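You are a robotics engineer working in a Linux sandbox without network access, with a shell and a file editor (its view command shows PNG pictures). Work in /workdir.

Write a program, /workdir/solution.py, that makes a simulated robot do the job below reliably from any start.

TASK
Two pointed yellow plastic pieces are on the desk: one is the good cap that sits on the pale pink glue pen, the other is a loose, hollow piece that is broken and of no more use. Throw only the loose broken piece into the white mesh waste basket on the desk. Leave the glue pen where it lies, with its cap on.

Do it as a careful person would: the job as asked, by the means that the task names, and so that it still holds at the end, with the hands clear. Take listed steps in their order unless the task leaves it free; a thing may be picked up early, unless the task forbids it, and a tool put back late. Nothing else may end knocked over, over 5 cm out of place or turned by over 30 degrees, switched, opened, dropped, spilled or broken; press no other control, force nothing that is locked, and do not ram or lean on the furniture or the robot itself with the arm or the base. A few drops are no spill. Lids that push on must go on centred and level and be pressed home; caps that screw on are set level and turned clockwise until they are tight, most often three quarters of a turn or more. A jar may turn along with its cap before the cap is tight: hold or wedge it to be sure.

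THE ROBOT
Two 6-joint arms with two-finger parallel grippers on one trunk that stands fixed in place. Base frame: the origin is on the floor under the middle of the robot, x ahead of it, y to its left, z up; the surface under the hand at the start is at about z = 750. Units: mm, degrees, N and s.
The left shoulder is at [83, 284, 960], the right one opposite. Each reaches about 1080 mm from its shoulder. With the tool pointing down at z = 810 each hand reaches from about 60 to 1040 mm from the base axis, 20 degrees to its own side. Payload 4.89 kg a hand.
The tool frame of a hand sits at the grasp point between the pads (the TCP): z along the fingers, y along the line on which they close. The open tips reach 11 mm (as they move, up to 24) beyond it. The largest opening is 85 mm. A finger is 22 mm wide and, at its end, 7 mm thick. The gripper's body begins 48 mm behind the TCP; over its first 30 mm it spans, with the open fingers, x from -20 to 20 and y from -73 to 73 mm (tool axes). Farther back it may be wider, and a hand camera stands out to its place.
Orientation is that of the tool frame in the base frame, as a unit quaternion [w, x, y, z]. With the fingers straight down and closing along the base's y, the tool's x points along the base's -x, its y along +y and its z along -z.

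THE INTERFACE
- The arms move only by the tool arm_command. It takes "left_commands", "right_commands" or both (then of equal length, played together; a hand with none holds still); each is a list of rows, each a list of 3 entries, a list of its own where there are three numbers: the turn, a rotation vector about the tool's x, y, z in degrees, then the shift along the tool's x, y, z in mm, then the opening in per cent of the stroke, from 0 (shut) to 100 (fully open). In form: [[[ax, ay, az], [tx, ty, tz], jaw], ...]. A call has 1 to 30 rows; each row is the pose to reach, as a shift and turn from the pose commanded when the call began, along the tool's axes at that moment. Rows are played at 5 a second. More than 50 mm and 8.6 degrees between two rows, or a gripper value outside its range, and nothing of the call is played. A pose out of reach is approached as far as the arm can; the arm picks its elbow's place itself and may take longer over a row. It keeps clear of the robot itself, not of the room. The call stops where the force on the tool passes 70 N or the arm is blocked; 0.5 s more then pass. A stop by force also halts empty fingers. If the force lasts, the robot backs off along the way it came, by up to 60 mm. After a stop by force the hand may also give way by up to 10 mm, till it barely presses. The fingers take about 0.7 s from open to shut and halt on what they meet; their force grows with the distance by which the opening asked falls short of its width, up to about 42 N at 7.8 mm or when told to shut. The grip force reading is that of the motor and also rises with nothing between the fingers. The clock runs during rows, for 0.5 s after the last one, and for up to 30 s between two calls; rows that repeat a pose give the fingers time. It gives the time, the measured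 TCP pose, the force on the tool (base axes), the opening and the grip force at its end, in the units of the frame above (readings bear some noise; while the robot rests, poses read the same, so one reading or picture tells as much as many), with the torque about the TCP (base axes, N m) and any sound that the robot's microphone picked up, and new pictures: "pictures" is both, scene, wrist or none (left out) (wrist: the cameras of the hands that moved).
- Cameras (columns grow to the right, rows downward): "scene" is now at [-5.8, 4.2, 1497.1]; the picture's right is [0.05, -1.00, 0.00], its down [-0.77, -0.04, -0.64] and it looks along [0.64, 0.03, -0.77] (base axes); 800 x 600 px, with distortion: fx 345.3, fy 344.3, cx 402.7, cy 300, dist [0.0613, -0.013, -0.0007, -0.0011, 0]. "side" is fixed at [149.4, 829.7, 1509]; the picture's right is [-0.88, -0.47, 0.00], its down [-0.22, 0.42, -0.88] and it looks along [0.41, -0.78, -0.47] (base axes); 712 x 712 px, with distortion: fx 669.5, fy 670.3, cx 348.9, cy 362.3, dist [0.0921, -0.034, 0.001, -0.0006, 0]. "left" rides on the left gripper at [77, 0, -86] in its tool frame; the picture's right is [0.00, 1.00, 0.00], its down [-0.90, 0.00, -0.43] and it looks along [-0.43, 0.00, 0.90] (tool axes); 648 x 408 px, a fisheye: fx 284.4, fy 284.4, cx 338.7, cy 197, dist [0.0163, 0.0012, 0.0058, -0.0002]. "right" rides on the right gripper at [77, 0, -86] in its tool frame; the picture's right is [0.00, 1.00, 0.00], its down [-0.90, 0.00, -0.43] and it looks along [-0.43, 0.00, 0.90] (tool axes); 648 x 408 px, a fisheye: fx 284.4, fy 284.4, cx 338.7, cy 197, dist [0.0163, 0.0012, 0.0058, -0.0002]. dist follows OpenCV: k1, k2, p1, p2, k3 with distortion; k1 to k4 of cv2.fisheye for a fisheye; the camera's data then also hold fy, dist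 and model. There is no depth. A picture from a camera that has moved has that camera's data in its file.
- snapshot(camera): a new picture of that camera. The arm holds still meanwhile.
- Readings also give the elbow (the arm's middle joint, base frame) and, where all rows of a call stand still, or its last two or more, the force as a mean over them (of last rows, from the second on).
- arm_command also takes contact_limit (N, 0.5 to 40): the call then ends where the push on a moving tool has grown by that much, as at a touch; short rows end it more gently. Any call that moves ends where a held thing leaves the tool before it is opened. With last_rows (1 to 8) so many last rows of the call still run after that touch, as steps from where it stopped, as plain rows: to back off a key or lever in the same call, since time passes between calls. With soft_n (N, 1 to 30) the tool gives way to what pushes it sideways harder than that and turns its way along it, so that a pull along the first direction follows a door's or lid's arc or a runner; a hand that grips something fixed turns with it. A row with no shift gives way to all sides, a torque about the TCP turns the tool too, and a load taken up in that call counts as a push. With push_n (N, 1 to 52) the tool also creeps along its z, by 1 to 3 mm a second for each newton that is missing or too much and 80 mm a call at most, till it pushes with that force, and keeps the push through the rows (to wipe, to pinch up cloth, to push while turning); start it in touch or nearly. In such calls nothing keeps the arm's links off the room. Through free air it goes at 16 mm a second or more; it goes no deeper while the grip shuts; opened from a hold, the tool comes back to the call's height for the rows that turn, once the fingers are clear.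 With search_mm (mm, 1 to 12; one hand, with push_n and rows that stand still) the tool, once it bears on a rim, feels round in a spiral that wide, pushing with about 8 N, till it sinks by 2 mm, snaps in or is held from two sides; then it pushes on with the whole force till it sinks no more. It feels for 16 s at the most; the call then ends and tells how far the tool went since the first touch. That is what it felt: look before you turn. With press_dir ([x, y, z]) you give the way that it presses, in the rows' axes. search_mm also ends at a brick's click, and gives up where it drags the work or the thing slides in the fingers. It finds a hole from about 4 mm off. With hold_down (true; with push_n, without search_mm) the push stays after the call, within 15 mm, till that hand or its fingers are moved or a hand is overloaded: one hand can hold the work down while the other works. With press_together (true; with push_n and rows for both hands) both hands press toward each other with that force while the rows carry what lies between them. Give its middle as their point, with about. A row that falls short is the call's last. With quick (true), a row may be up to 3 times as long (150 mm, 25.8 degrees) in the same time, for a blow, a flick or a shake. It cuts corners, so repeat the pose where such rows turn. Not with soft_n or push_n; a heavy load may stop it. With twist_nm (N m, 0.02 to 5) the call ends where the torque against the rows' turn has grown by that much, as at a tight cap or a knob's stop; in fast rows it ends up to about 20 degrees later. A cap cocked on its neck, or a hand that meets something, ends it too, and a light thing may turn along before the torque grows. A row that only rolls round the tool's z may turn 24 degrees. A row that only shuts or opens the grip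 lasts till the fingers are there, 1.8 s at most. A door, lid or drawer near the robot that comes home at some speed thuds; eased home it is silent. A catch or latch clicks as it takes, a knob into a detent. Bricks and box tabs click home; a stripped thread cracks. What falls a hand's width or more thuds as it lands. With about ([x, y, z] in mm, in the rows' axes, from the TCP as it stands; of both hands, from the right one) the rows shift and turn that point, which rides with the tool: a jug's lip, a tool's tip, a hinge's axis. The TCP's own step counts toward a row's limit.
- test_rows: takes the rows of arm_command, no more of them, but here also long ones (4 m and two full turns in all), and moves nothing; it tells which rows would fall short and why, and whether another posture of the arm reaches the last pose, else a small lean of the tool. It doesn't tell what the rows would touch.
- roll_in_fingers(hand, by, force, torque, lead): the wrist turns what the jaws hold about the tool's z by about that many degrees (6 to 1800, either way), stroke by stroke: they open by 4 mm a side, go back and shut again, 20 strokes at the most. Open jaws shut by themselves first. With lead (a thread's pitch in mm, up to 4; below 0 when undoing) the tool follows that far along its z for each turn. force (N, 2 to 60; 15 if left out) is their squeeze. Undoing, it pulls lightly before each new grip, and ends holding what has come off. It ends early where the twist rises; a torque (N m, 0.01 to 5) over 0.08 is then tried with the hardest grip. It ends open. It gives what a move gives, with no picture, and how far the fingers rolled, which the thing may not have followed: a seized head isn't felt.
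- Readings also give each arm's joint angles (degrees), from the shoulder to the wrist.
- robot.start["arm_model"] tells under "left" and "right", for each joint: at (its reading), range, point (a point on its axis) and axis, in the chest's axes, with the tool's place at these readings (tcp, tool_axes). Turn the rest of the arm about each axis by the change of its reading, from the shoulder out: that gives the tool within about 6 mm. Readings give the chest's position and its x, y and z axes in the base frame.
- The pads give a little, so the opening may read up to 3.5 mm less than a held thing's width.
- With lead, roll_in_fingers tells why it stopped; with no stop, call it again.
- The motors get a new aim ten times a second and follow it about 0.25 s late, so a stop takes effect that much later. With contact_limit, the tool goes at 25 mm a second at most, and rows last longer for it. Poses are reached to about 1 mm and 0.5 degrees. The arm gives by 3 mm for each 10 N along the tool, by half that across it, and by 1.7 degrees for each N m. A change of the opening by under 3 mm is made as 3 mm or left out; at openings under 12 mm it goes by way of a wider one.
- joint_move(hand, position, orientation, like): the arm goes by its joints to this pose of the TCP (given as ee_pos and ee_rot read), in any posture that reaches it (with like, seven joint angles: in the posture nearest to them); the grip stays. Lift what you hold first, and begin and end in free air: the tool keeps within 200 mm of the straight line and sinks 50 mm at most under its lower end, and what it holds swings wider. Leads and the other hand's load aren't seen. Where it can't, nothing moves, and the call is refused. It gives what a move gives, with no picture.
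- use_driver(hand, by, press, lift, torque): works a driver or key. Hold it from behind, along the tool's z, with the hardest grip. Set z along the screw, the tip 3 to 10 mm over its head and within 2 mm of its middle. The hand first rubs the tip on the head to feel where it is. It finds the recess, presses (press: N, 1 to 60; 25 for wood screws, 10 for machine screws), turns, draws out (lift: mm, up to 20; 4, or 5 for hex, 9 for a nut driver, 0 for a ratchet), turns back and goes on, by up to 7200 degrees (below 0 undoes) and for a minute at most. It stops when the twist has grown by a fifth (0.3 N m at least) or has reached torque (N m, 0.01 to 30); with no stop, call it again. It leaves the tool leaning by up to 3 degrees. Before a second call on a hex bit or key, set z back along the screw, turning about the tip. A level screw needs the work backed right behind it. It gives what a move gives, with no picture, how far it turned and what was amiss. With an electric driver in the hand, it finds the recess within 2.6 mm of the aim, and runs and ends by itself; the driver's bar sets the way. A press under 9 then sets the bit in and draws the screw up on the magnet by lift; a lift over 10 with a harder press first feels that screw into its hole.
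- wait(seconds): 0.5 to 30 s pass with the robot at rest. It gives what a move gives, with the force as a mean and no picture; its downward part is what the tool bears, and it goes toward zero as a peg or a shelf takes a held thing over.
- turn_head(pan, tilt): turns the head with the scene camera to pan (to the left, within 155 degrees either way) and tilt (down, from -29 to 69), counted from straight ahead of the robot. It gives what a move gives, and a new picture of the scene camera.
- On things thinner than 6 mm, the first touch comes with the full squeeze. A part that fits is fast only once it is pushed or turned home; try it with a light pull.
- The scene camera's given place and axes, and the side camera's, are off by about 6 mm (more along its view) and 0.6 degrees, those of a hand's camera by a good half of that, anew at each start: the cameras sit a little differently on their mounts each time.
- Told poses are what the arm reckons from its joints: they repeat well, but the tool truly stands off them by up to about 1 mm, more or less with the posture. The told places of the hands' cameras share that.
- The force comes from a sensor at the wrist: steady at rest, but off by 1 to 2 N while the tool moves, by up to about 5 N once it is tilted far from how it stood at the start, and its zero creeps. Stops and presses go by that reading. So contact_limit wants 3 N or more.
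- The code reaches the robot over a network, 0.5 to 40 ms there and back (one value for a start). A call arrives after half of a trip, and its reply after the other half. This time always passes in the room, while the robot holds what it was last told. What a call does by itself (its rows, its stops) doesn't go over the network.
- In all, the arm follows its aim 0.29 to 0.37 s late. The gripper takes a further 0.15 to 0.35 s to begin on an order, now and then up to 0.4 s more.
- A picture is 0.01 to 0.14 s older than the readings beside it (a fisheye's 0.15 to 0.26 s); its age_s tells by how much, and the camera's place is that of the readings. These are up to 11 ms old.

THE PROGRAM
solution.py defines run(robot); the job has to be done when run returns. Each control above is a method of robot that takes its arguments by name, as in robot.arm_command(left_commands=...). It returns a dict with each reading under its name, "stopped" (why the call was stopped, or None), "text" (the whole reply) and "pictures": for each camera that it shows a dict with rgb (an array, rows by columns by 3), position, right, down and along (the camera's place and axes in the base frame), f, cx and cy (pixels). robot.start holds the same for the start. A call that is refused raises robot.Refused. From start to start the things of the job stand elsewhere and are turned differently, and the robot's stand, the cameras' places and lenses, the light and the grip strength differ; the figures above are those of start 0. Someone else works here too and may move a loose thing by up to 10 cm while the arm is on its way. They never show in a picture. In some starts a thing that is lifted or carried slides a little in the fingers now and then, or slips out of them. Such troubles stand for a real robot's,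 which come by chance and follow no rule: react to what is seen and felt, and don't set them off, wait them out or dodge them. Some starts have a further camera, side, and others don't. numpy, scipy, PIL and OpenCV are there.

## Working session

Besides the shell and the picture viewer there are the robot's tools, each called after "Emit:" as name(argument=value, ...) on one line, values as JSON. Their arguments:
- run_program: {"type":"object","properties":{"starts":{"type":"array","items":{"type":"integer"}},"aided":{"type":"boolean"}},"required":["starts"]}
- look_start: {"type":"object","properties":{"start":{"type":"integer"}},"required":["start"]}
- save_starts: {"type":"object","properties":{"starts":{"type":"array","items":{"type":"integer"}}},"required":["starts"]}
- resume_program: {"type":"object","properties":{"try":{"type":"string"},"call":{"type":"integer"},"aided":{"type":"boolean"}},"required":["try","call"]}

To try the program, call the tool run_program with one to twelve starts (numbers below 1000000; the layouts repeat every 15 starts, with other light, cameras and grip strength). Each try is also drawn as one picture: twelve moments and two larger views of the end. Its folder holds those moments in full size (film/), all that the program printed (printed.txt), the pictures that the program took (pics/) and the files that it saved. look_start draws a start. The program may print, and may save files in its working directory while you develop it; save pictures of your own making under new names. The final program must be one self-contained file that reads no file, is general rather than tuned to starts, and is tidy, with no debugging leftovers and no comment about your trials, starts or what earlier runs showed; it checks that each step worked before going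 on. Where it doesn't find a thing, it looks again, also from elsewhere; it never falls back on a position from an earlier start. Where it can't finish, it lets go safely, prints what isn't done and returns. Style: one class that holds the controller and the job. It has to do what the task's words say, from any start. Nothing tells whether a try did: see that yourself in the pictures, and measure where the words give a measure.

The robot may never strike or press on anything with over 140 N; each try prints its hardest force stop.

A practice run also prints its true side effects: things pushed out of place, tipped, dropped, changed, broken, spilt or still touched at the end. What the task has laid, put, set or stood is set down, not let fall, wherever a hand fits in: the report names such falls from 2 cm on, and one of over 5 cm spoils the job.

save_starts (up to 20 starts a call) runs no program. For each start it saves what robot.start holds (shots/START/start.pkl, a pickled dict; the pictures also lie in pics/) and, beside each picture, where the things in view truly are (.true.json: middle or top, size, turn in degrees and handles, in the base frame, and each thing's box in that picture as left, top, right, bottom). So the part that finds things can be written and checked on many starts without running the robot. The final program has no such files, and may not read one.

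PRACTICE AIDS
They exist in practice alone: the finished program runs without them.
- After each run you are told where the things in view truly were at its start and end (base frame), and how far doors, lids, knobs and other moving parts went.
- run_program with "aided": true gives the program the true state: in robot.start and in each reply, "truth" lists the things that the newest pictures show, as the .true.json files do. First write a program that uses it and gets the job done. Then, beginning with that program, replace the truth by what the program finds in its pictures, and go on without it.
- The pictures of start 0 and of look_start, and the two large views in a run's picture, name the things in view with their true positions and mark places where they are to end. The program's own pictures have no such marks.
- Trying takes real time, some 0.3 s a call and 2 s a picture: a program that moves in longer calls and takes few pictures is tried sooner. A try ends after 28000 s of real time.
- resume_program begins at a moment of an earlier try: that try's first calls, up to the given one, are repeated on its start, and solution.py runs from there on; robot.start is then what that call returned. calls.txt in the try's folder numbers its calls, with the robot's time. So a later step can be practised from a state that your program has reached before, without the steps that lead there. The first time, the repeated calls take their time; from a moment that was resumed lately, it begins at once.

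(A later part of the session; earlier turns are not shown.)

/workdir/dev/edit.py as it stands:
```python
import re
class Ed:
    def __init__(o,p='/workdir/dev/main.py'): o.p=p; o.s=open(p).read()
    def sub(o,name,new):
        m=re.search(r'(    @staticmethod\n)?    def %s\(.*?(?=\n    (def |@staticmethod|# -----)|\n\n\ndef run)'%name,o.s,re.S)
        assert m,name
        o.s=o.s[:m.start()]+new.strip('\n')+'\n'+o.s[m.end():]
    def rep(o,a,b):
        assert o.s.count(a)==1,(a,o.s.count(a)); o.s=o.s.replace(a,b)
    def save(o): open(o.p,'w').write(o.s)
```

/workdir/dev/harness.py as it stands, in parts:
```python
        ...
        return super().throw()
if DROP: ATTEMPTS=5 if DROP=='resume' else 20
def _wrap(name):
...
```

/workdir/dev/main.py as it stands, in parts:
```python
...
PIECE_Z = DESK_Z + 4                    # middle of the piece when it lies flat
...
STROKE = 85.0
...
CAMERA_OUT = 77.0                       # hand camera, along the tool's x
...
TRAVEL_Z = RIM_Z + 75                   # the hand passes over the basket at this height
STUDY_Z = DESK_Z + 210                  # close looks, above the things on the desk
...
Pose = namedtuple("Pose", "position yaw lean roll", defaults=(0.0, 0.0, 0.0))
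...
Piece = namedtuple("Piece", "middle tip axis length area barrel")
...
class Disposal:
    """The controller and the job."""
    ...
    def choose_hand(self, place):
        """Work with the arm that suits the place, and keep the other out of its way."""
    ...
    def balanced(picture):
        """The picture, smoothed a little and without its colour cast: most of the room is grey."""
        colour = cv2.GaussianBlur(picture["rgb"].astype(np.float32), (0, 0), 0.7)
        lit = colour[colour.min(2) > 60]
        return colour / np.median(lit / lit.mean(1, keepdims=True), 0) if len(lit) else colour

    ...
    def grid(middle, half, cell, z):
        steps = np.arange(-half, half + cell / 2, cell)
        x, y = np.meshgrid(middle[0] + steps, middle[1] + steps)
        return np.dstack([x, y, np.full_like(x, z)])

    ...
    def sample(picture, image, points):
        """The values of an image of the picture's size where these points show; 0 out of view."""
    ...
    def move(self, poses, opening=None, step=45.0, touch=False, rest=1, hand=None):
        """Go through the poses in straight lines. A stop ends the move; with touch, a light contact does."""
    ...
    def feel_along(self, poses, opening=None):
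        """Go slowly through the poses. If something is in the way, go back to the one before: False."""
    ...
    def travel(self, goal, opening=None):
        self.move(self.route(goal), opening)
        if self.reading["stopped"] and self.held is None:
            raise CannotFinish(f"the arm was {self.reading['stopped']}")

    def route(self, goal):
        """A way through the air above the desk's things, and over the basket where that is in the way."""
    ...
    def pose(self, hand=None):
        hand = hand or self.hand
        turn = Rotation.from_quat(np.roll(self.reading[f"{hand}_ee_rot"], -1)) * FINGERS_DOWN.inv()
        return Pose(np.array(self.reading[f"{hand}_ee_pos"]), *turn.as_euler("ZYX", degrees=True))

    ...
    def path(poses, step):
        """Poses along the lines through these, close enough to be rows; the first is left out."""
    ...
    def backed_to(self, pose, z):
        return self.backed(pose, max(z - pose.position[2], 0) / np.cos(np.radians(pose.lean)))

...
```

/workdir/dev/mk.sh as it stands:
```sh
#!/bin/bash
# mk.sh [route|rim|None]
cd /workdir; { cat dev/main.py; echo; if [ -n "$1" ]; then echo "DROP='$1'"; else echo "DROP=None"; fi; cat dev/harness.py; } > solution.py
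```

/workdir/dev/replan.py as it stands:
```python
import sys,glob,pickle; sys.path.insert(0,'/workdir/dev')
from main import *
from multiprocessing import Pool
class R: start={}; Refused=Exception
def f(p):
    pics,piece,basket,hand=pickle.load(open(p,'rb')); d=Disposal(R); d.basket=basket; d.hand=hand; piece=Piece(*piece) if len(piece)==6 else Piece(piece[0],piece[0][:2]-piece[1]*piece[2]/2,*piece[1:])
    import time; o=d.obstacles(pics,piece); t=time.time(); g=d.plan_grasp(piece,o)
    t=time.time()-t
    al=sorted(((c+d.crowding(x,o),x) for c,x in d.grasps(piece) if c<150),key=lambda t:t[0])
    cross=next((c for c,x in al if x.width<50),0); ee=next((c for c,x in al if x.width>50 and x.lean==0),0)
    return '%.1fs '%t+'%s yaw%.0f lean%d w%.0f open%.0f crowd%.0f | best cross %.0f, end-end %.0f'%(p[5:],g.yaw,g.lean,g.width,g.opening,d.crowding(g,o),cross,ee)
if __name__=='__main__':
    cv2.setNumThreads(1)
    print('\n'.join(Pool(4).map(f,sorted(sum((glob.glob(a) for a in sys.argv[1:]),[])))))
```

Emit:
run_program(starts=[107], aided=true)

```text
start 107: the program ran to its end; ended at 89 s after 32 calls; force stops 0; side effects: none; picture: runs/020_start107/film.png
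truly, at the start (base frame, mm): empty tool sheath middle [766.0, 338.0, 754.0], turned -55.0 degrees; waste paper basket middle [413.0, -60.0, 895.0], turned -3.0 degrees; glue pen middle [798.0, 350.0, 757.0], turned -147.0 degrees
truly, at the end (base frame, mm): empty tool sheath middle [456.0, -104.0, 758.0], turned -114.0 degrees; waste paper basket middle [413.0, -60.0, 895.0], turned -3.0 degrees; glue pen middle [798.0, 350.0, 757.0], turned -147.0 degrees; bottle lid middle [952.0, 337.0, 916.0], turned -90.0 degrees; drink bottle middle [952.0, 337.0, 830.0], turned -90.0 degrees; glue pen cap middle [827.0, 306.0, 757.0], turned -147.0 degrees; foam tape roll middle [867.0, 354.0, 771.0], turned -50.0 degrees; double-sided tape roll middle [738.0, 228.0, 756.0], turned -90.0 degrees; tape runner middle [678.0, 378.0, 761.0], turned -93.0 degrees; dotted washi tape strip middle [809.0, 396.0, 750.0], its own corners [[794.0, 406.0, 750.0], [791.0, 391.0, 750.0], [825.0, 386.0, 750.0], [827.0, 401.0, 750.0]], 100% lying open; tape runner roller middle [623.0, 381.0, 761.0], turned to -0.0 degrees (shut 0.0, open 360.0); brayer roller middle [625.0, 205.0, 758.0], turned -90.0 degrees; floral card middle [870.0, 218.0, 751.0], its own corners [[834.0, 271.0, 751.0], [810.0, 198.0, 751.0], [906.0, 166.0, 751.0], [931.0, 238.0, 751.0]], 100% lying open; style card middle [844.0, 184.0, 750.0], turned -90.0 degrees; lace strip middle [845.0, 173.0, 751.0], its own corners [[803.0, 202.0, 751.0], [797.0, 179.0, 751.0], [886.0, 145.0, 751.0], [893.0, 168.0, 751.0]], 100% lying open; net rosette middle [749.0, 130.0, 754.0], turned -90.0 degrees
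truly, parts that move: tape runner roller turns from 0 (shut) to 360 (open) degrees: -0 at the start, -0 to -0 on the way, -0 at the end; tweezer leg turns from 0 (shut) to 3 (open) degrees: -0 at the start, -0 to -0 on the way, -0 at the end; brayer drum turns from 0 (shut) to 360 (open) degrees: -0 at the start, -0 to -0 on the way, -0 at the end; album ring half turns from 0 (shut) to 100 (open) degrees: 0 at the start, 0 to 0 on the way, 0 at the end
Done: the loose piece is in the basket, and the glue pen has its cap on.
```

```bash
cd /workdir && cp dev/main.py solution.py; python3 dev/sum.py 020; head -32 runs/020_start107/log.txt | cut -c1-170
```

```text
107 89.3s at([766,338,754],-55,0) yaw-35lean0open26.7w19.2/c72 OK | SLIP@412.6,-63.0,1022.5 => [456.0, -104.0, 758.0], -114.0, 0) DONE
   find_basket -> [412. -62.] 
   first_guess -> [831.8  297.86] 
    #1 4.4 right [379.9, -479.8, 1250.7] 85.1 0.2   
    #2 7.3 left [749.7, 297.8, 1110.6] 85.1 0.1   
   loose_piece -> Piece([768.8 331.7 754. ] ang -55 L 58.0 pink 0.06) ([766.0, 338.0, 754.0], -55.0, 0)
   search -> Piece([768.8 331.7 754. ] ang -55 L 58.0 pink 0.06) 
    #4 15.0 left [793.7, 349.0, 960.9] 85.1 0.0 T  
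    #6 18.9 left [791.7, 274.4, 959.7] 85.1 0.1 T  
    #8 24.7 left [720.9, 372.4, 960.1] 85.1 0.0 T  
   loose_piece -> Piece([766.  336.6 754. ] ang -55 L 58.0 pink 0.06) ([766.0, 338.0, 754.0], -55.0, 0)
   loose_piece -> Piece([766.1 336.6 754. ] ang -55 L 57.3 pink 0.03) ([766.0, 338.0, 754.0], -55.0, 0)
   loose_piece -> Piece([765.9 336.2 754. ] ang -54 L 59.3 pink 0.06) ([766.0, 338.0, 754.0], -55.0, 0)
   study -> Piece([766.  336.6 754. ] ang -55 L 58.0 pink 0.06) ([766.0, 338.0, 754.0], -55.0, 0)
  crowding 72.0 mount [ 2.5  4.7 -1.5]
   plan_grasp -> Grasp([759.1 341.5 750. ] yaw -35 lean 0 open 26.7 w 19.2) 
    #10 51.8 left [760.2, 341.0, 960.2] 85.1 0.1 T  
    #11 58.0 left [759.4, 341.6, 829.0] 26.3 0.1 T  
   loose_piece -> Piece([765.4 337.5 754. ] ang -55 L 61.6 pink 0.03) ([766.0, 338.0, 754.0], -55.0, 0)
    #13 61.4 left [758.1, 342.4, 772.8] 26.3 0.1 T stopped in row 14 (left hand): the force on the tool changed b 
   yellow_share -> 0.9 
    #15 62.6 left [758.2, 342.3, 773.9] 26.3 0.1   
    #16 64.7 left [758.2, 342.2, 773.9] 14.4 2.1   
    #17 66.4 left [758.2, 342.2, 773.9] 14.4 20.1   
    #18 68.0 left [758.3, 342.3, 828.6] 14.4 20.4   
   yellow_share -> 0.53 
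   close_on -> True 
   pick_up -> True 
    #20 69.5 left [758.2, 342.3, 960.2] 14.4 20.3   
    #21 73.7 left [412.7, -62.0, 1111.2] 13.7 20.4   
   find_basket -> [412. -64.] 
    #25 79.1 left [412.6, -63.0, 1022.5] 8.5 0.0 T stopped in row 7 (left hand): the held thing left the tool; th ['heard: thud']
    #26 81.2 left [413.0, -62.3, 1110.8] 8.5 0.1   
```

```bash
cd /workdir; cmp solution.py dev/main.py && echo "solution = main"; python3 dev/replan.py 'runs/020_*/plan1.pkl'
```

```text
solution = main
0.9s 020_start107/plan1.pkl yaw-35 lean0 w19 open27 crowd72 | best cross 175, end-end 369
```

View /workdir/runs/020_start107/plan1.png

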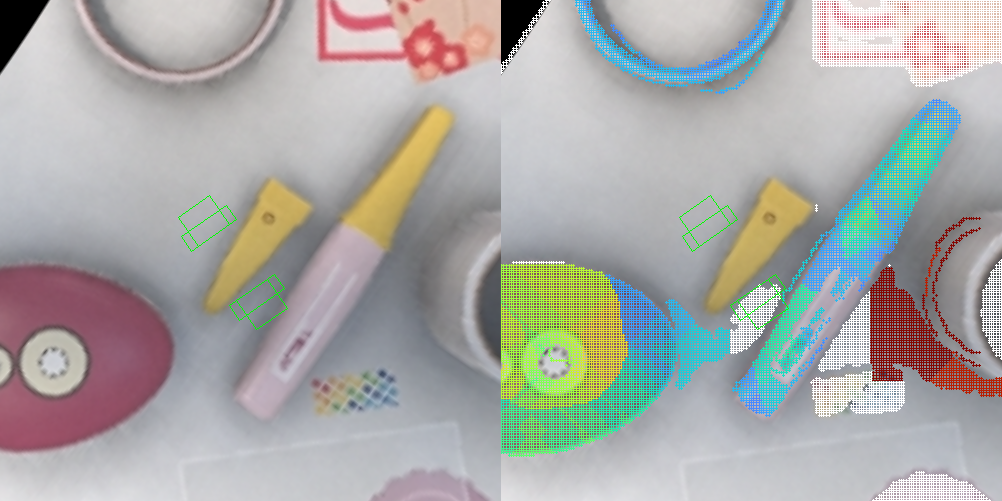

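```bash
cd /workdir && cat > dev/shadow.py <<'EOF'
import sys,glob,pickle; sys.path.insert(0,'/workdir/dev')
from main import *
class R: start={}; Refused=Exception
def load(p):
    pics,piece,basket,hand=pickle.load(open(p,'rb')); d=Disposal(R); d.basket=basket; d.hand=hand
    piece=Piece(*piece) if len(piece)==6 else Piece(piece[0],piece[0][:2]-piece[1]*piece[2]/2,*piece[1:])
    return d,pics,piece
if __name__=='__main__':
    rows=[]
    for p in sys.argv[2:]:
        d,pics,piece=load('runs/'+p+'.pkl')
        points=d.grid(piece.middle,110,1.0,PIECE_Z)
        colour=cv2.GaussianBlur(d.sample(pics[0],d.balanced(pics[0]),points),(0,0),1.0); light=colour.mean(2)
        coloured=ndimage.binary_opening(np.ptp(colour,axis=2)>0.06*light+1)
        patch=(coloured|(light<0.55*np.median(light)))&(light>5)
        shade=np.log(colour+15); slope=np.hypot(*np.gradient(shade,axis=(0,1))).max(2)
        smooth=slope<float(sys.argv[1])
        free=ndimage.binary_propagation(ndimage.binary_opening(smooth&~patch,iterations=5),mask=smooth)
        im=np.clip(colour*1.4,0,255).astype(np.uint8)[:,:,::-1]
        a=im.copy(); a[patch&~free]=(0,0,255); a[patch&free]=(0,255,0)
        g=cv2.applyColorMap(np.clip(slope/0.04*255,0,255).astype(np.uint8),cv2.COLORMAP_TURBO)
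        rows.append(np.vstack([im,g,a]))
    cv2.imwrite('/tmp/s.png',cv2.resize(np.hstack(rows),None,fx=1.3,fy=1.3,interpolation=cv2.INTER_NEAREST))
EOF
python3 dev/shadow.py 0.012 020_start107/plan1 013_start50/plan1 012_start45/plan1 013_start51/plan1 014_start55/plan1 014_start57/plan7
```

```text
(no output)
```

View /tmp/s.png

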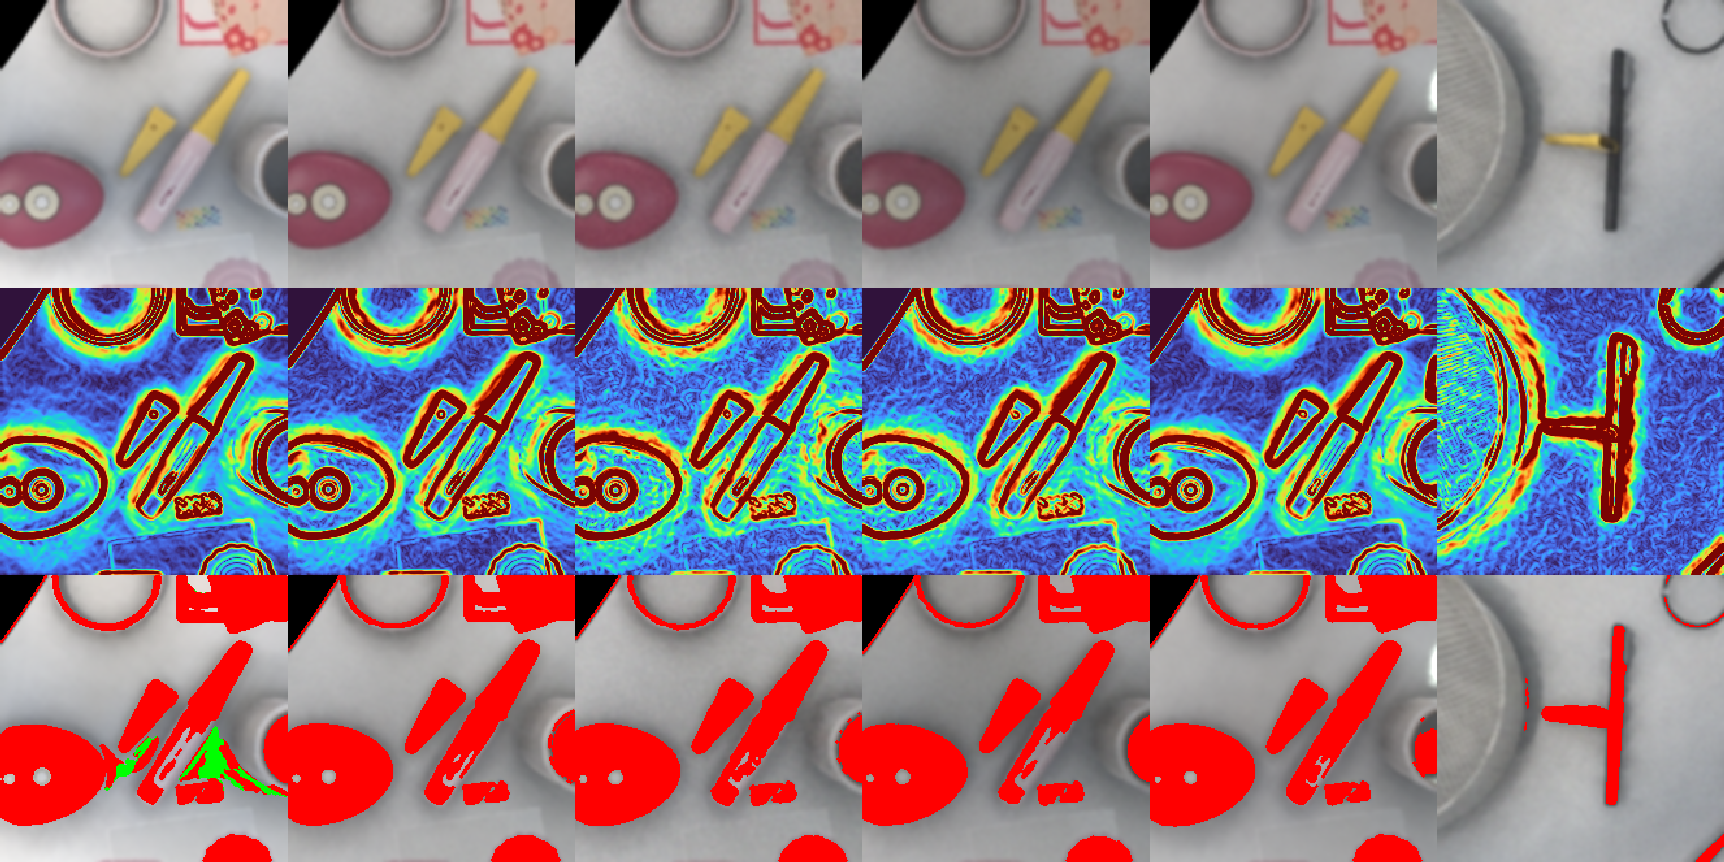

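```bash
cd /workdir && cp dev/main.py dev/main_v4.py && python3 dev/replan.py 'runs/01[1-8]_*/plan*.pkl' 'runs/02*/plan*.pkl' > /tmp/before.txt; python3 - <<'EOF'
import sys; sys.path.insert(0,'/workdir/dev')
from edit import Ed
e=Ed()
e.rep('''        that they lie on. Other such patches are most likely flat prints, and count for little.
''','''        that they lie on. Other such patches are most likely flat prints, and what fades into the bare
        desk without an outline is a shadow: these count for little.
''')
e.rep('''        for _ in range(22):
''','''        slope = np.hypot(*np.gradient(np.log(colour + 15), axis=(0, 1))).max(2)
        smooth = ndimage.binary_opening(slope < 0.025)
        bare = ndimage.binary_propagation(ndimage.binary_opening(smooth & ~patch, iterations=6), mask=smooth)
        patch &= ~bare
        for _ in range(22):
''')
e.rep('''        weights = np.where(tops > 0, np.where(patch, 1.0, 3.0), 0.1 * patch)
''','''        weights = np.where(tops > 0, np.select([patch, bare], [1.0, 0.5], 3.0), 0.1 * patch)
''')
e.save()
EOF
python3 dev/replan.py 'runs/01[1-8]_*/plan*.pkl' 'runs/02*/plan*.pkl' > /tmp/after.txt
python3 - <<'EOF'
import re
B=open('/tmp/before.txt').read().strip().split('\n'); A=open('/tmp/after.txt').read().strip().split('\n')
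print(len(A))
for b,a in zip(B,A):
    b=b.split(' ',1)[1]; a=a.split(' ',1)[1]
    if 'plan1.pkl' in b and not re.match('01[567]',b): print('N',b.replace('best cross','').replace('end-end',''),' -> ',a.split(' ',1)[1].replace('best cross','').replace('end-end',''))
for b,a in zip(B,A):
    b=b.split(' ',1)[1]; a=a.split(' ',1)[1]
    if 'plan1.pkl' not in b and b.split()[1:4]!=a.split()[1:4]: print('D',b.split('|')[0],' -> ',a.split(' ',1)[1].split('|')[0])
EOF
```

```text
190
N 011_start37/plan1.pkl yaw36 lean0 w58 open66 crowd5 |  148,  17  ->  yaw36 lean0 w58 open66 crowd5 |  142,  17
N 011_start38/plan1.pkl yaw35 lean0 w59 open66 crowd2 |  110,  17  ->  yaw35 lean0 w59 open66 crowd2 |  110,  17
N 011_start39/plan1.pkl yaw35 lean0 w58 open66 crowd4 |  125,  16  ->  yaw35 lean0 w58 open66 crowd4 |  125,  16
N 011_start40/plan1.pkl yaw35 lean0 w59 open66 crowd2 |  100,  17  ->  yaw35 lean0 w59 open66 crowd2 |  100,  17
N 011_start41/plan1.pkl yaw35 lean0 w58 open66 crowd38 |  145,  52  ->  yaw35 lean0 w58 open66 crowd9 |  117,  24
N 011_start42/plan1.pkl yaw35 lean0 w58 open66 crowd3 |  112,  17  ->  yaw35 lean0 w58 open66 crowd3 |  112,  15
N 012_start43/plan1.pkl yaw36 lean0 w58 open66 crowd2 |  107,  17  ->  yaw36 lean0 w58 open66 crowd2 |  107,  17
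N 012_start44/plan1.pkl yaw35 lean0 w58 open66 crowd3 |  83,  18  ->  yaw35 lean0 w58 open66 crowd3 |  83,  18
N 012_start45/plan1.pkl yaw35 lean0 w58 open66 crowd59 |  173,  74  ->  yaw35 lean0 w58 open66 crowd21 |  160,  36
N 012_start46/plan1.pkl yaw35 lean0 w58 open66 crowd7 |  132,  19  ->  yaw35 lean0 w58 open68 crowd6 |  130,  19
N 012_start47/plan1.pkl yaw36 lean0 w59 open66 crowd6 |  131,  17  ->  yaw36 lean0 w59 open66 crowd2 |  131,  17
N 012_start48/plan1.pkl yaw35 lean0 w58 open66 crowd3 |  107,  18  ->  yaw35 lean0 w58 open66 crowd3 |  107,  18
N 013_start49/plan1.pkl yaw35 lean0 w58 open66 crowd15 |  181,  26  ->  yaw35 lean0 w58 open66 crowd15 |  108,  26
N 013_start50/plan1.pkl yaw35 lean0 w59 open66 crowd69 |  141,  84  ->  yaw35 lean0 w59 open66 crowd13 |  141,  28
N 013_start51/plan1.pkl yaw35 lean0 w58 open66 crowd14 |  232,  24  ->  yaw35 lean0 w58 open66 crowd8 |  126,  20
N 013_start52/plan1.pkl yaw35 lean0 w58 open66 crowd29 |  169,  44  ->  yaw35 lean0 w58 open66 crowd23 |  169,  35
N 013_start53/plan1.pkl yaw35 lean0 w58 open66 crowd7 |  119,  18  ->  yaw35 lean0 w58 open66 crowd7 |  119,  18
N 013_start54/plan1.pkl yaw35 lean0 w58 open66 crowd2 |  147,  17  ->  yaw35 lean0 w58 open66 crowd2 |  147,  17
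N 014_start50/plan1.pkl yaw35 lean0 w58 open66 crowd49 |  213,  64  ->  yaw35 lean0 w58 open66 crowd11 |  155,  26
N 014_start55/plan1.pkl yaw35 lean0 w59 open66 crowd4 |  149,  19  ->  yaw35 lean0 w59 open66 crowd4 |  149,  19
N 014_start56/plan1.pkl yaw35 lean0 w58 open66 crowd4 |  161,  16  ->  yaw35 lean0 w58 open66 crowd4 |  148,  16
N 014_start57/plan1.pkl yaw35 lean0 w58 open66 crowd6 |  209,  17  ->  yaw35 lean0 w58 open66 crowd4 |  187,  16
N 018_start58/plan1.pkl yaw36 lean0 w58 open66 crowd3 |  165,  18  ->  yaw36 lean0 w58 open66 crowd3 |  144,  18
N 018_start59/plan1.pkl yaw35 lean0 w59 open66 crowd1 |  116,  16  ->  yaw35 lean0 w59 open66 crowd1 |  116,  16
N 018_start60/plan1.pkl yaw35 lean0 w58 open66 crowd9 |  190,  21  ->  yaw35 lean0 w58 open66 crowd6 |  149,  18
N 018_start61/plan1.pkl yaw35 lean0 w59 open66 crowd6 |  162,  17  ->  yaw35 lean0 w59 open66 crowd6 |  162,  17
N 020_start107/plan1.pkl yaw-35 lean0 w19 open27 crowd72 |  175,  369  ->  yaw35 lean0 w58 open66 crowd9 |  122,  24
D 011_start37/plan7.pkl yaw35 lean-40 w17 open24 crowd39   ->  yaw35 lean-20 w20 open27 crowd13 
D 013_start50/plan4.pkl yaw-29 lean-20 w31 open38 crowd34   ->  yaw-49 lean-40 w22 open32 crowd9 
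D 014_start57/plan11.pkl yaw142 lean-30 w58 open66 crowd8   ->  yaw-79 lean40 w34 open42 crowd63 
D 014_start57/plan8.pkl yaw142 lean-30 w58 open66 crowd70   ->  yaw-79 lean40 w35 open42 crowd49 
```

```bash
cd /workdir && awk '$1>=36 && $1<=118 {printf "%s:%s%s ",$1,$2,($4=="snapshot"?"S":"")}' runs/019_start107/calls.txt; echo; dev/mk.sh resume; sed -i 's/ATTEMPTS=5 if/ATTEMPTS=6 if/' solution.py
```

```text
36:86.9S 37:89.0 38:89.1S 39:89.1S 40:91.1 41:91.2S 42:91.3S 43:91.3S 44:91.4S 45:93.6 46:100.5 47:107.4 48:107.5S 49:111.4 50:111.4S 51:117.2 52:117.2S 53:126.4 54:134.1 55:139.6 56:142.1 57:144.7 58:144.7S 59:144.7S 60:146.7 61:146.7S 62:146.7S 63:149.2 64:149.3S 65:149.4S 66:149.4S 67:149.4S 68:156.0 69:162.9 70:163.0S 71:167.0 72:167.0S 73:172.8 74:172.8S 75:181.3 76:182.8 77:189.3 78:189.4S 79:192.8 80:192.9S 81:194.0 82:196.8 83:198.3 84:198.4S 85:200.1 86:201.8 87:204.3 88:204.4S 89:204.5S 90:204.5S 91:204.6S 92:213.4 93:213.4S 94:217.3 95:217.4S 96:223.1 97:223.1S 98:227.5 99:233.7 100:233.7S 101:236.6 102:238.3 103:240.0 104:240.1S 105:240.2S 106:240.2S 107:240.2S 108:248.7 109:248.7S 110:252.7 111:252.7S 112:258.4 113:258.4S 114:262.9 115:269.4 116:269.4S 117:272.9 118:272.9S 
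```

Emit:
resume_program(try="019_start107", call=37, aided=true)

```text
start 107: the program ran to its end; ended at 323 s after 106 calls; force stops 0; side effects: none; picture: runs/021_start107/film.png
truly, at the start (base frame, mm): empty tool sheath middle [766.0, 338.0, 754.0], turned -55.0 degrees; waste paper basket middle [413.0, -60.0, 895.0], turned -3.0 degrees; glue pen middle [798.0, 350.0, 757.0], turned -147.0 degrees
truly, at the end (base frame, mm): empty tool sheath middle [394.0, -43.0, 761.0], turned -122.0 degrees; waste paper basket middle [413.0, -61.0, 895.0], turned -4.0 degrees; glue pen middle [799.0, 350.0, 757.0], turned 34.0 degrees; bottle lid middle [952.0, 337.0, 916.0], turned -90.0 degrees; drink bottle middle [952.0, 337.0, 830.0], turned -90.0 degrees; glue pen cap middle [828.0, 307.0, 757.0], turned 35.0 degrees; foam tape roll middle [867.0, 354.0, 771.0], turned -50.0 degrees; tape runner middle [678.0, 378.0, 761.0], turned -93.0 degrees; double-sided tape roll middle [738.0, 228.0, 756.0], turned -90.0 degrees; dotted washi tape strip middle [809.0, 396.0, 750.0], its own corners [[794.0, 406.0, 750.0], [791.0, 391.0, 750.0], [825.0, 386.0, 750.0], [827.0, 401.0, 750.0]], 100% lying open; tape runner roller middle [623.0, 381.0, 761.0], turned to -0.0 degrees (shut 0.0, open 360.0); brayer roller middle [625.0, 205.0, 758.0], turned -90.0 degrees; floral card middle [870.0, 218.0, 751.0], its own corners [[834.0, 271.0, 751.0], [810.0, 198.0, 751.0], [906.0, 166.0, 751.0], [931.0, 238.0, 751.0]], 100% lying open; style card middle [844.0, 184.0, 750.0], turned -90.0 degrees; word label die-cut middle [755.0, 465.0, 750.0], turned -90.0 degrees; lace strip middle [845.0, 173.0, 751.0], its own corners [[803.0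, 202.0, 751.0], [797.0, 179.0, 751.0], [886.0, 145.0, 751.0], [893.0, 168.0, 751.0]], 100% lying open
truly, parts that move: tape runner roller turns from 0 (shut) to 360 (open) degrees: -0 at the start, -0 to -0 on the way, -0 at the end; brayer drum turns from 0 (shut) to 360 (open) degrees: -0 at the start, -0 to -0 on the way, -0 at the end; tweezer leg turns from 0 (shut) to 3 (open) degrees: -0 at the start, -0 to -0 on the way, -0 at the end; album ring half turns from 0 (shut) to 100 (open) degrees: 0 at the start, 0 to 0 on the way, 0 at the end
Done: the loose piece is in the basket, and the glue pen has its cap on.
```

```bash
cd /workdir && cp dev/main.py solution.py; python3 dev/sum.py 021; grep -v loose_piece runs/021_start107/log.txt | head -36 | cut -c1-150
```

```text
107 323.4s at([629,12,754],136,0) yaw-44lean-20open30.2w20.2/c0 | at([629,12,754],136,0) yaw46lean10open68.5w58.5/c5 OK | SLIP@654.4,47.1,1110.3 at([649,55,754],153,0) yaw-27lean0open30.5w20.5/c0 OK | SLIP@631.1,64.1,960.1 at([436,69,754],37,0) yaw-143lean-30open31.6w21.6/c0 OK | SLIP@412.0,-63.4,991.0 => [394.0, -43.0, 761.0], -122.0, 90) DONE
   find_basket -> [412. -64.] 
   first_guess -> [780. 330.] 
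    #4 91.0 right [379.9, -480.2, 1251.0] 85.1 0.0   
    #5 94.1 left [748.4, 331.0, 1113.9] 85.1 0.1   
   search -> Piece([630.7  10.6 754. ] ang 136 L 57.1 pink 0.00) 
   find_basket -> [410. -64.] 
    #10 111.1 left [606.3, 13.0, 965.3] 85.1 0.0 T  
    #11 112.5 left [602.7, 1.7, 959.6] 85.1 0.1 T  
    #13 116.4 left [625.7, 72.5, 960.4] 85.1 0.1 T  
    #15 122.2 left [663.8, -41.8, 960.3] 85.1 0.1 T  
   study -> Piece([628.5  12.4 754. ] ang 136 L 58.5 pink 0.00) ([629.0, 12.0, 754.0], 136.0, 0)
  crowding 0.0 mount [ 2.   4.1 -1.5]
   plan_grasp -> Grasp([621.4  19.4 753.1] yaw -44 lean -20 open 30.2 w 20.2) 
    #17 132.2 left [663.9, -42.2, 1110.8] 85.1 0.1 T  
    #18 140.2 left [548.1, 91.3, 1110.6] 85.1 0.1 T  
    #19 145.7 left [561.3, 77.0, 1002.9] 85.1 0.1 T stopped in row 9 (left hand): the force on the tool changed by 
    #20 148.2 left [548.1, 90.5, 1110.5] 85.1 0.0   
   pick_up -> False 
    #21 150.7 left [486.4, -63.9, 1111.0] 85.1 0.1   
   find_basket -> [412. -60.] 
    #24 152.4 left [459.5, -29.7, 1111.1] 85.1 0.1   
   find_basket -> [412. -60.] 
   lies_in_basket -> False ([629.0, 12.0, 754.0], 136.0, 0)
    #27 154.7 left [607.6, 10.6, 1111.3] 85.1 0.1   
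   search -> Piece([629.5  10.9 754. ] ang 135 L 57.8 pink 0.00) 
   find_basket -> [412. -64.] 
    #32 160.9 left [603.8, 5.6, 1111.1] 85.1 0.1 T  
    #33 167.8 left [601.6, 1.3, 960.3] 85.1 0.0 T  
    #35 172.1 left [624.6, 72.2, 960.2] 85.1 0.1 T  
    #37 177.8 left [663.0, -40.3, 959.2] 85.1 0.1 T  
   study -> Piece([628.4  12.5 754. ] ang 136 L 58.5 pink 0.00) ([629.0, 12.0, 754.0], 136.0, 0)
  crowding 5.0 mount [ 2.   4.2 -1.9]
   plan_grasp -> Grasp([625.6   9.6 751.6] yaw 46 lean 10 open 68.5 w 58.5) 
    #39 186.9 left [652.9, 27.9, 960.1] 85.1 0.0 T  
    #40 188.4 left [651.7, 36.3, 960.1] 85.1 0.1 T  
    #41 195.0 left [634.0, 18.7, 822.0] 69.2 0.0 T  
```

```bash
cd /workdir && python3 - <<'EOF'
import sys; sys.path.insert(0,'/workdir/dev')
from edit import Ed
e=Ed()
e.rep('''        if not (self.feel_along(self.route(self.backed_to(over, STUDY_Z))) and self.feel_along([over], grasp.opening)):
''','''        if not self.feel_along([*self.route(self.backed_to(over, STUDY_Z)), over], grasp.opening):
''')
e.rep('''            self.travel(Pose(np.append(self.basket + shift + (CAMERA_OUT, 0), TRAVEL_Z)), STROKE)
            picture = self.picture()
''','''            picture = self.high_view(self.basket + shift + (CAMERA_OUT, 0))
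''')
e.sub('look_from','''
    def look_from(self, spot):
        """A picture from over the spot, with the hand kept away from the far side of the desk."""
        self.choose_hand(spot)
        return self.high_view(np.clip(spot + (CAMERA_OUT, 0), (350, -500), (750, 500)))

    def high_view(self, place):
        """A picture from travel height, where the fingers have room to open."""
        self.travel(Pose(np.append(place, TRAVEL_Z)))
        if self.opening[self.hand] < STROKE:
            self.move([self.pose()], STROKE, rest=4)
        return self.picture()
''')
e.rep('''    def travel(self, goal, opening=None):
        self.move(self.route(goal), opening)
''','''    def travel(self, goal):
        self.move(self.route(goal))
''')
e.save()
EOF
grep -n "travel(" dev/main.py; awk 'length>120' dev/main.py; dev/mk.sh route
```

```text
189:                self.travel(Pose(np.append(aim, TRAVEL_Z)))
227:                self.travel(self.backed_to(self.held, STUDY_Z))
268:        self.travel(Pose(np.append(place, TRAVEL_Z)))
700:    def travel(self, goal):
```

Emit:
run_program(starts=[62,63,64,65,66], aided=true)

```text
start 62: the program ran to its end; ended at 487 s after 226 calls; force stops 0; side effects: none; picture: runs/022_start62/film.png
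truly, at the start (base frame, mm): empty tool sheath middle [766.0, 338.0, 754.0], turned -55.0 degrees; waste paper basket middle [413.0, -60.0, 895.0], turned -3.0 degrees; glue pen middle [798.0, 350.0, 757.0], turned -147.0 degrees
truly, at the end (base frame, mm): empty tool sheath middle [481.0, -73.0, 758.0], turned 176.0 degrees; waste paper basket middle [413.0, -60.0, 895.0], turned -3.0 degrees; glue pen middle [798.0, 350.0, 757.0], turned -147.0 degrees; bottle lid middle [951.0, 338.0, 916.0], turned -90.0 degrees; drink bottle middle [951.0, 338.0, 830.0], turned -90.0 degrees; glue pen cap middle [827.0, 307.0, 757.0], turned -147.0 degrees; foam tape roll middle [867.0, 354.0, 771.0], turned -50.0 degrees; double-sided tape roll middle [738.0, 228.0, 756.0], turned -90.0 degrees; tape runner middle [678.0, 378.0, 761.0], turned -93.0 degrees; dotted washi tape strip middle [809.0, 396.0, 750.0], its own corners [[793.0, 406.0, 750.0], [791.0, 391.0, 750.0], [825.0, 386.0, 750.0], [827.0, 401.0, 750.0]], 100% lying open; brayer roller middle [625.0, 205.0, 758.0], turned -90.0 degrees; floral card middle [870.0, 219.0, 751.0], its own corners [[834.0, 271.0, 751.0], [810.0, 199.0, 751.0], [906.0, 166.0, 751.0], [931.0, 239.0, 751.0]], 100% lying open; style card middle [844.0, 184.0, 750.0], turned -90.0 degrees; lace strip middle [845.0, 173.0, 751.0], its own corners [[803.0, 202.0, 751.0], [797.0, 179.0, 751.0], [886.0, 145.0, 751.0], [893.0, 168.0, 751.0]], 100% lying open; word label die-cut middle [755.0, 465.0, 750.0], turned -90.0 degrees; net rosette middle [749.0, 130.0, 754.0], turned -90.0 degrees
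truly, parts that move: tape runner roller turns from 0 (shut) to 360 (open) degrees: -0 at the start, -0 to -0 on the way, -0 at the end; brayer drum turns from 0 (shut) to 360 (open) degrees: -0 at the start, -0 to -0 on the way, -0 at the end; tweezer leg turns from 0 (shut) to 3 (open) degrees: -0 at the start, -0 to -0 on the way, -0 at the end; album ring half turns from 0 (shut) to 100 (open) degrees: 0 at the start, 0 to 0 on the way, 0 at the end; lamp head turns from -25 (shut) to 50 (open) degrees: -0 at the start, -0 to -0 on the way, -0 at the end; ink cleaner bottle trigger turns from 0 (shut) to 20 (open) degrees: -0 at the start, -0 to -0 on the way, -0 at the end; lamp switch turns from -10 (shut) to 10 (open) degrees: -10 at the start, -10 to -10 on the way, -10 at the end
Done: the loose piece is in the basket, and the glue pen has its cap on.

start 63: the program ran to its end; ended at 428 s after 184 calls; force stops 0; side effects: none; picture: runs/022_start63/film.png
truly, at the start (base frame, mm): empty tool sheath middle [766.0, 288.0, 754.0], turned -55.0 degrees; waste paper basket middle [420.0, -53.0, 895.0], turned -11.0 degrees; glue pen middle [798.0, 300.0, 757.0], turned -147.0 degrees
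truly, at the end (base frame, mm): empty tool sheath middle [464.0, -52.0, 757.0], turned -21.0 degrees; waste paper basket middle [420.0, -53.0, 895.0], turned -11.0 degrees; glue pen middle [798.0, 300.0, 757.0], turned -147.0 degrees; bottle lid middle [952.0, 287.0, 916.0], turned -90.0 degrees; drink bottle middle [952.0, 287.0, 830.0], turned -90.0 degrees; glue pen cap middle [827.0, 256.0, 757.0], turned -147.0 degrees; foam tape roll middle [867.0, 304.0, 771.0], turned -50.0 degrees; tape runner middle [678.0, 328.0, 761.0], turned -93.0 degrees; double-sided tape roll middle [739.0, 177.0, 756.0], turned -90.0 degrees; dotted washi tape strip middle [809.0, 346.0, 750.0], its own corners [[793.0, 356.0, 750.0], [791.0, 341.0, 750.0], [825.0, 336.0, 750.0], [827.0, 351.0, 750.0]], 100% lying open; brayer roller middle [625.0, 155.0, 758.0], turned -90.0 degrees; floral card middle [870.0, 168.0, 751.0], its own corners [[834.0, 221.0, 751.0], [810.0, 148.0, 751.0], [906.0, 116.0, 751.0], [931.0, 188.0, 751.0]], 100% lying open; style card middle [844.0, 134.0, 750.0], turned -90.0 degrees; word label die-cut middle [755.0, 415.0, 750.0], turned -90.0 degrees; lace strip middle [845.0, 123.0, 751.0], its own corners [[803.0, 152.0, 751.0], [797.0, 129.0, 751.0], [886.0, 95.0, 751.0], [893.0, 118.0, 751.0]], 100% lying open; cellophane sleeve middle [801.0, 415.0, 750.0], its own corners [[751.0, 473.0, 750.0], [737.0, 374.0, 750.0], [851.0, 358.0, 750.0], [865.0, 457.0, 750.0]], 100% lying open
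truly, parts that move: tape runner roller turns from 0 (shut) to 360 (open) degrees: -0 at the start, -0 to -0 on the way, -0 at the end; brayer drum turns from 0 (shut) to 360 (open) degrees: -0 at the start, -0 to 0.1 on the way, 0.1 at the end; tweezer leg turns from 0 (shut) to 3 (open) degrees: -0 at the start, -0 to -0 on the way, -0 at the end; album ring half turns from 0 (shut) to 100 (open) degrees: 0 at the start, 0 to 0 on the way, 0 at the end
Done: the loose piece is in the basket, and the glue pen has its cap on.

start 64: the program ran to its end; ended at 360 s after 155 calls; force stops 0; side effects: none; picture: runs/022_start64/film.png
truly, at the start (base frame, mm): empty tool sheath middle [766.0, 388.0, 754.0], turned -55.0 degrees; waste paper basket middle [420.0, 4.0, 895.0], turned -79.0 degrees; glue pen middle [798.0, 400.0, 757.0], turned -147.0 degrees
truly, at the end (base frame, mm): empty tool sheath middle [494.0, 42.0, 758.0], turned -78.0 degrees; waste paper basket middle [420.0, 4.0, 895.0], turned -79.0 degrees; glue pen middle [798.0, 400.0, 757.0], turned -147.0 degrees; bottle lid middle [952.0, 387.0, 916.0], turned -90.0 degrees; drink bottle middle [952.0, 387.0, 830.0], turned -90.0 degrees; glue pen cap middle [827.0, 356.0, 757.0], turned -147.0 degrees; foam tape roll middle [867.0, 404.0, 771.0], turned -50.0 degrees; tape runner middle [678.0, 428.0, 761.0], turned -93.0 degrees; double-sided tape roll middle [742.0, 269.0, 756.0], turned -81.0 degrees; dotted washi tape strip middle [809.0, 446.0, 750.0], its own corners [[794.0, 456.0, 750.0], [791.0, 441.0, 750.0], [825.0, 436.0, 750.0], [827.0, 451.0, 750.0]], 100% lying open; brayer roller middle [625.0, 255.0, 758.0], turned -90.0 degrees; floral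 card middle [872.0, 270.0, 751.0], its own corners [[839.0, 324.0, 751.0], [811.0, 253.0, 751.0], [905.0, 215.0, 751.0], [933.0, 286.0, 751.0]], 100% lying open; style card middle [844.0, 234.0, 750.0], turned -90.0 degrees; lace strip middle [845.0, 223.0, 751.0], its own corners [[803.0, 252.0, 751.0], [797.0, 229.0, 751.0], [886.0, 195.0, 751.0], [893.0, 218.0, 751.0]], 100% lying open; word label die-cut middle [755.0, 515.0, 750.0], turned -90.0 degrees; net rosette middle [749.0, 180.0, 754.0], turned -90.0 degrees
truly, parts that move: album cover turns from 0 (shut) to 186 (open) degrees: -0 at the start, -0 to -0 on the way, -0 at the end; tape runner roller turns from 0 (shut) to 360 (open) degrees: -0 at the start, -0 to -0 on the way, -0 at the end; brayer drum turns from 0 (shut) to 360 (open) degrees: -0 at the start, -0.1 to -0 on the way, -0.1 at the end; tweezer leg turns from 0 (shut) to 3 (open) degrees: -0 at the start, -0 to -0 on the way, -0 at the end; lamp head turns from -25 (shut) to 50 (open) degrees: -0 at the start, -0 to -0 on the way, -0 at the end
Done: the loose piece is in the basket, and the glue pen has its cap on.

start 65: the program ran to its end; ended at 213 s after 97 calls; force stops 0; side effects: tip cover on the floor; picture: runs/022_start65/film.png
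truly, at the start (base frame, mm): empty tool sheath middle [766.0, 338.0, 754.0], turned -55.0 degrees; waste paper basket middle [428.0, -124.0, 895.0], turned -173.0 degrees; glue pen middle [798.0, 350.0, 757.0], turned -147.0 degrees
truly, at the end (base frame, mm): empty tool sheath middle [215.0, 240.0, 3.0], turned 29.0 degrees; waste paper basket middle [428.0, -124.0, 895.0], turned -173.0 degrees; glue pen middle [798.0, 350.0, 757.0], turned -147.0 degrees; journal pen middle [612.0, -129.0, 756.0], turned 2.0 degrees; pen cap middle [616.0, -186.0, 756.0], turned 2.0 degrees; tweezer leg middle [676.0, -17.0, 754.0], turned to -0.0 degrees (shut 0.0, open 3.0); tweezers middle [684.0, -22.0, 750.0], turned -47.0 degrees; album ring middle [676.0, -218.0, 752.0], turned -90.0 degrees; leaf-shaped ink pad lid middle [727.0, -98.0, 763.0], turned -117.0 degrees; leaf-shaped ink pad middle [727.0, -98.0, 757.0], turned -117.0 degrees; album ring half middle [677.0, -248.0, 752.0], turned to 0.0 degrees (shut 0.0, open 100.0); metal charm middle [728.0, -66.0, 752.0], turned -94.0 degrees; brayer drum middle [625.0, 135.0, 763.0], turned to -0.0 degrees (shut 0.0, open 360.0)
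truly, parts that move: album cover turns from 0 (shut) to 186 (open) degrees: -0 at the start, -0 to -0 on the way, -0 at the end; tape runner roller turns from 0 (shut) to 360 (open) degrees: -0 at the start, -0 to -0 on the way, -0 at the end; brayer drum turns from 0 (shut) to 360 (open) degrees: -0 at the start, -0 to -0 on the way, -0 at the end; tweezer leg turns from 0 (shut) to 3 (open) degrees: -0 at the start, -0 to -0 on the way, -0 at the end; album ring half turns from 0 (shut) to 100 (open) degrees: 0 at the start, 0 to 0 on the way, 0 at the end; lamp head turns from -25 (shut) to 50 (open) degrees: -0 at the start, -0 to -0 on the way, -0 at the end
Not done: the loose piece is not known to be in the basket (it was not found on the desk).

start 66: the program ran to its end; ended at 435 s after 182 calls; force stops 0; side effects: none; picture: runs/022_start66/film.png
truly, at the start (base frame, mm): empty tool sheath middle [816.0, 388.0, 754.0], turned -55.0 degrees; waste paper basket middle [471.0, -92.0, 895.0], turned -5.0 degrees; glue pen middle [848.0, 400.0, 757.0], turned -147.0 degrees
truly, at the end (base frame, mm): empty tool sheath middle [494.0, -72.0, 757.0], turned -106.0 degrees; waste paper basket middle [471.0, -92.0, 895.0], turned -5.0 degrees; glue pen middle [848.0, 400.0, 757.0], turned -147.0 degrees; bottle lid middle [1002.0, 387.0, 916.0], turned -90.0 degrees; tape runner middle [728.0, 428.0, 761.0], turned -93.0 degrees; double-sided tape roll middle [788.0, 278.0, 756.0], turned -90.0 degrees; brayer roller middle [675.0, 255.0, 758.0], turned -90.0 degrees; glue pen cap middle [877.0, 356.0, 757.0], turned -147.0 degrees; foam tape roll middle [917.0, 404.0, 771.0], turned -50.0 degrees; drink bottle middle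 [1002.0, 387.0, 830.0], turned -90.0 degrees; dotted washi tape strip middle [859.0, 446.0, 750.0], its own corners [[844.0, 456.0, 750.0], [841.0, 441.0, 750.0], [875.0, 436.0, 750.0], [877.0, 451.0, 750.0]], 100% lying open; brayer drum middle [675.0, 185.0, 763.0], turned to 0.3 degrees (shut 0.0, open 360.0); word label die-cut middle [805.0, 515.0, 750.0], turned -90.0 degrees; net rosette middle [799.0, 180.0, 754.0], turned -90.0 degrees; washi tape strip middle [774.0, 176.0, 750.0], its own corners [[767.0, 208.0, 750.0], [766.0, 146.0, 750.0], [781.0, 145.0, 750.0], [782.0, 207.0, 750.0]], 100% lying open; cellophane sleeve middle [851.0, 515.0, 750.0], its own corners [[801.0, 573.0, 750.0], [787.0, 474.0, 750.0], [901.0, 458.0, 750.0], [915.0, 557.0, 750.0]], 100% lying open
truly, parts that move: brayer drum turns from 0 (shut) to 360 (open) degrees: -0 at the start, -0 to 0.3 on the way, 0.3 at the end; album cover turns from 0 (shut) to 186 (open) degrees: -0 at the start, -0 to -0 on the way, -0 at the end; tape runner roller turns from 0 (shut) to 360 (open) degrees: -0 at the start, -0 to -0 on the way, -0 at the end; tweezer leg turns from 0 (shut) to 3 (open) degrees: -0 at the start, -0 to -0 on the way, -0 at the end; album ring half turns from 0 (shut) to 100 (open) degrees: 0 at the start, 0 to 0 on the way, 0 at the end; lamp head turns from -25 (shut) to 50 (open) degrees: -0 at the start, -0 to -0 on the way, -0 at the end
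Done: the loose piece is in the basket, and the glue pen has its cap on.
```

```bash
cd /workdir && cp dev/main.py solution.py; python3 dev/sum.py 022
```

```text
62 487.4s at([766,338,754],-55,0) yaw35lean0open65.7w58.2/c40 OK | 
      DROP at([668,260,754],-64,0) yaw-63lean0open28.8w18.8/c0 OK | 
      DROP looks2 at([553,-15,757],161,90) yaw-155lean-30open37.0w27.0/c12 CLOSEFAIL | looks2 study:None | looks3 at([559,-4,757],-156,90) yaw-155lean-20open17.9w7.9/c0 OK | 
      DROP at([674,214,753],118,178) yaw-63lean0open25.6w20.6/c2 OK | 
      DROP at([316,218,754],-1,0) yaw-1lean0open30.0w20.0/c1 OK | 
      DROP at([515,226,757],34,90) yaw33lean0open19.9w9.9/c0 OK | => [481.0, -73.0, 758.0], 176.0, 0) DONE
63 428.0s at([766,288,754],-55,0) yaw36lean0open66.1w58.6/c3 OK | 
      DROP at([665,203,754],-95,0) yaw-4lean0open69.1w59.1/c3 SLIP@663.9,202.2,825.1 CLOSEFAIL | at([668,231,754],-96,0) yaw-5lean0open69.0w59.0/c1 OK | 
      DROP at([731,242,758],-34,38) yaw-32lean0open22.5w15.0/c30 SLIP@735.0,241.4,780.7 OK | 
      DROP at([692,200,757],68,90) yaw-22lean0open68.0w58.0/c5 OK | 
      DROP at([778,41,755],-67,2) yaw24lean0open67.2w59.7/c11 OK | 
      DROP at([726,262,753],-25,178) yaw-24lean0open30.4w20.4/c0 OK | => [464.0, -52.0, 757.0], -21.0, 178) DONE
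64 359.7s at([766,388,754],-55,0) yaw35lean0open65.5w58.0/c11 OK | 
      DROP at([735,366,753],-14,178) yaw-15lean0open30.2w20.2/c0 OK | 
      DROP at([823,302,755],179,1) yaw-2lean0open25.4w17.9/c21 OK | 
      DROP looks5 at([366,202,754],64,0) yaw63lean0open30.1w20.1/c0 OK | 
      DROP at([777,298,765],173,178) yaw-8lean-10open31.0w21.0/c23 OK | 
      DROP at([452,232,753],29,178) yaw29lean0open30.4w20.4/c0 OK | => [494.0, 42.0, 758.0], -78.0, 0) DONE
65 213.4s at([766,338,754],-55,0) yaw35lean0open65.5w58.0/c4 CLOSEFAIL | at([739,309,754],-59,0) yaw-59lean0open30.2w20.2/c1 OK | 
      DROP at([764,160,753],117,178) yaw-63lean0open27.9w17.9/c0 OK | 
      DROP => [215.0, 240.0, 3.0], 29.0, 178) Not done: the loose piece is not known to be in the basket (it was not found on the desk).
66 434.7s at([816,388,754],-55,0) yaw35lean0open65.6w58.1/c2 OK | 
      DROP at([718,297,753],-91,178) yaw-1lean0open68.9w58.9/c3 OK | 
      DROP at([789,257,762],66,15) yaw-21lean0open66.5w59.0/c18 OK | 
      DROP looks2 at([634,-11,753],-79,178) yaw-79lean-10open25.2w15.2/c1 OK | 
      DROP at([628,97,753],106,178) yaw-74lean0open30.9w20.9/c0 OK | 
      DROP at([766,293,763],-169,20) yaw-79lean0open65.5w58.0/c31 OK | SLIP@669.4,166.1,1055.7 at([867,70,755],-158,1) yaw-69lean-10open64.3w59.3/c86 OK | => [494.0, -72.0, 757.0], -106.0, 178) DONE
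```

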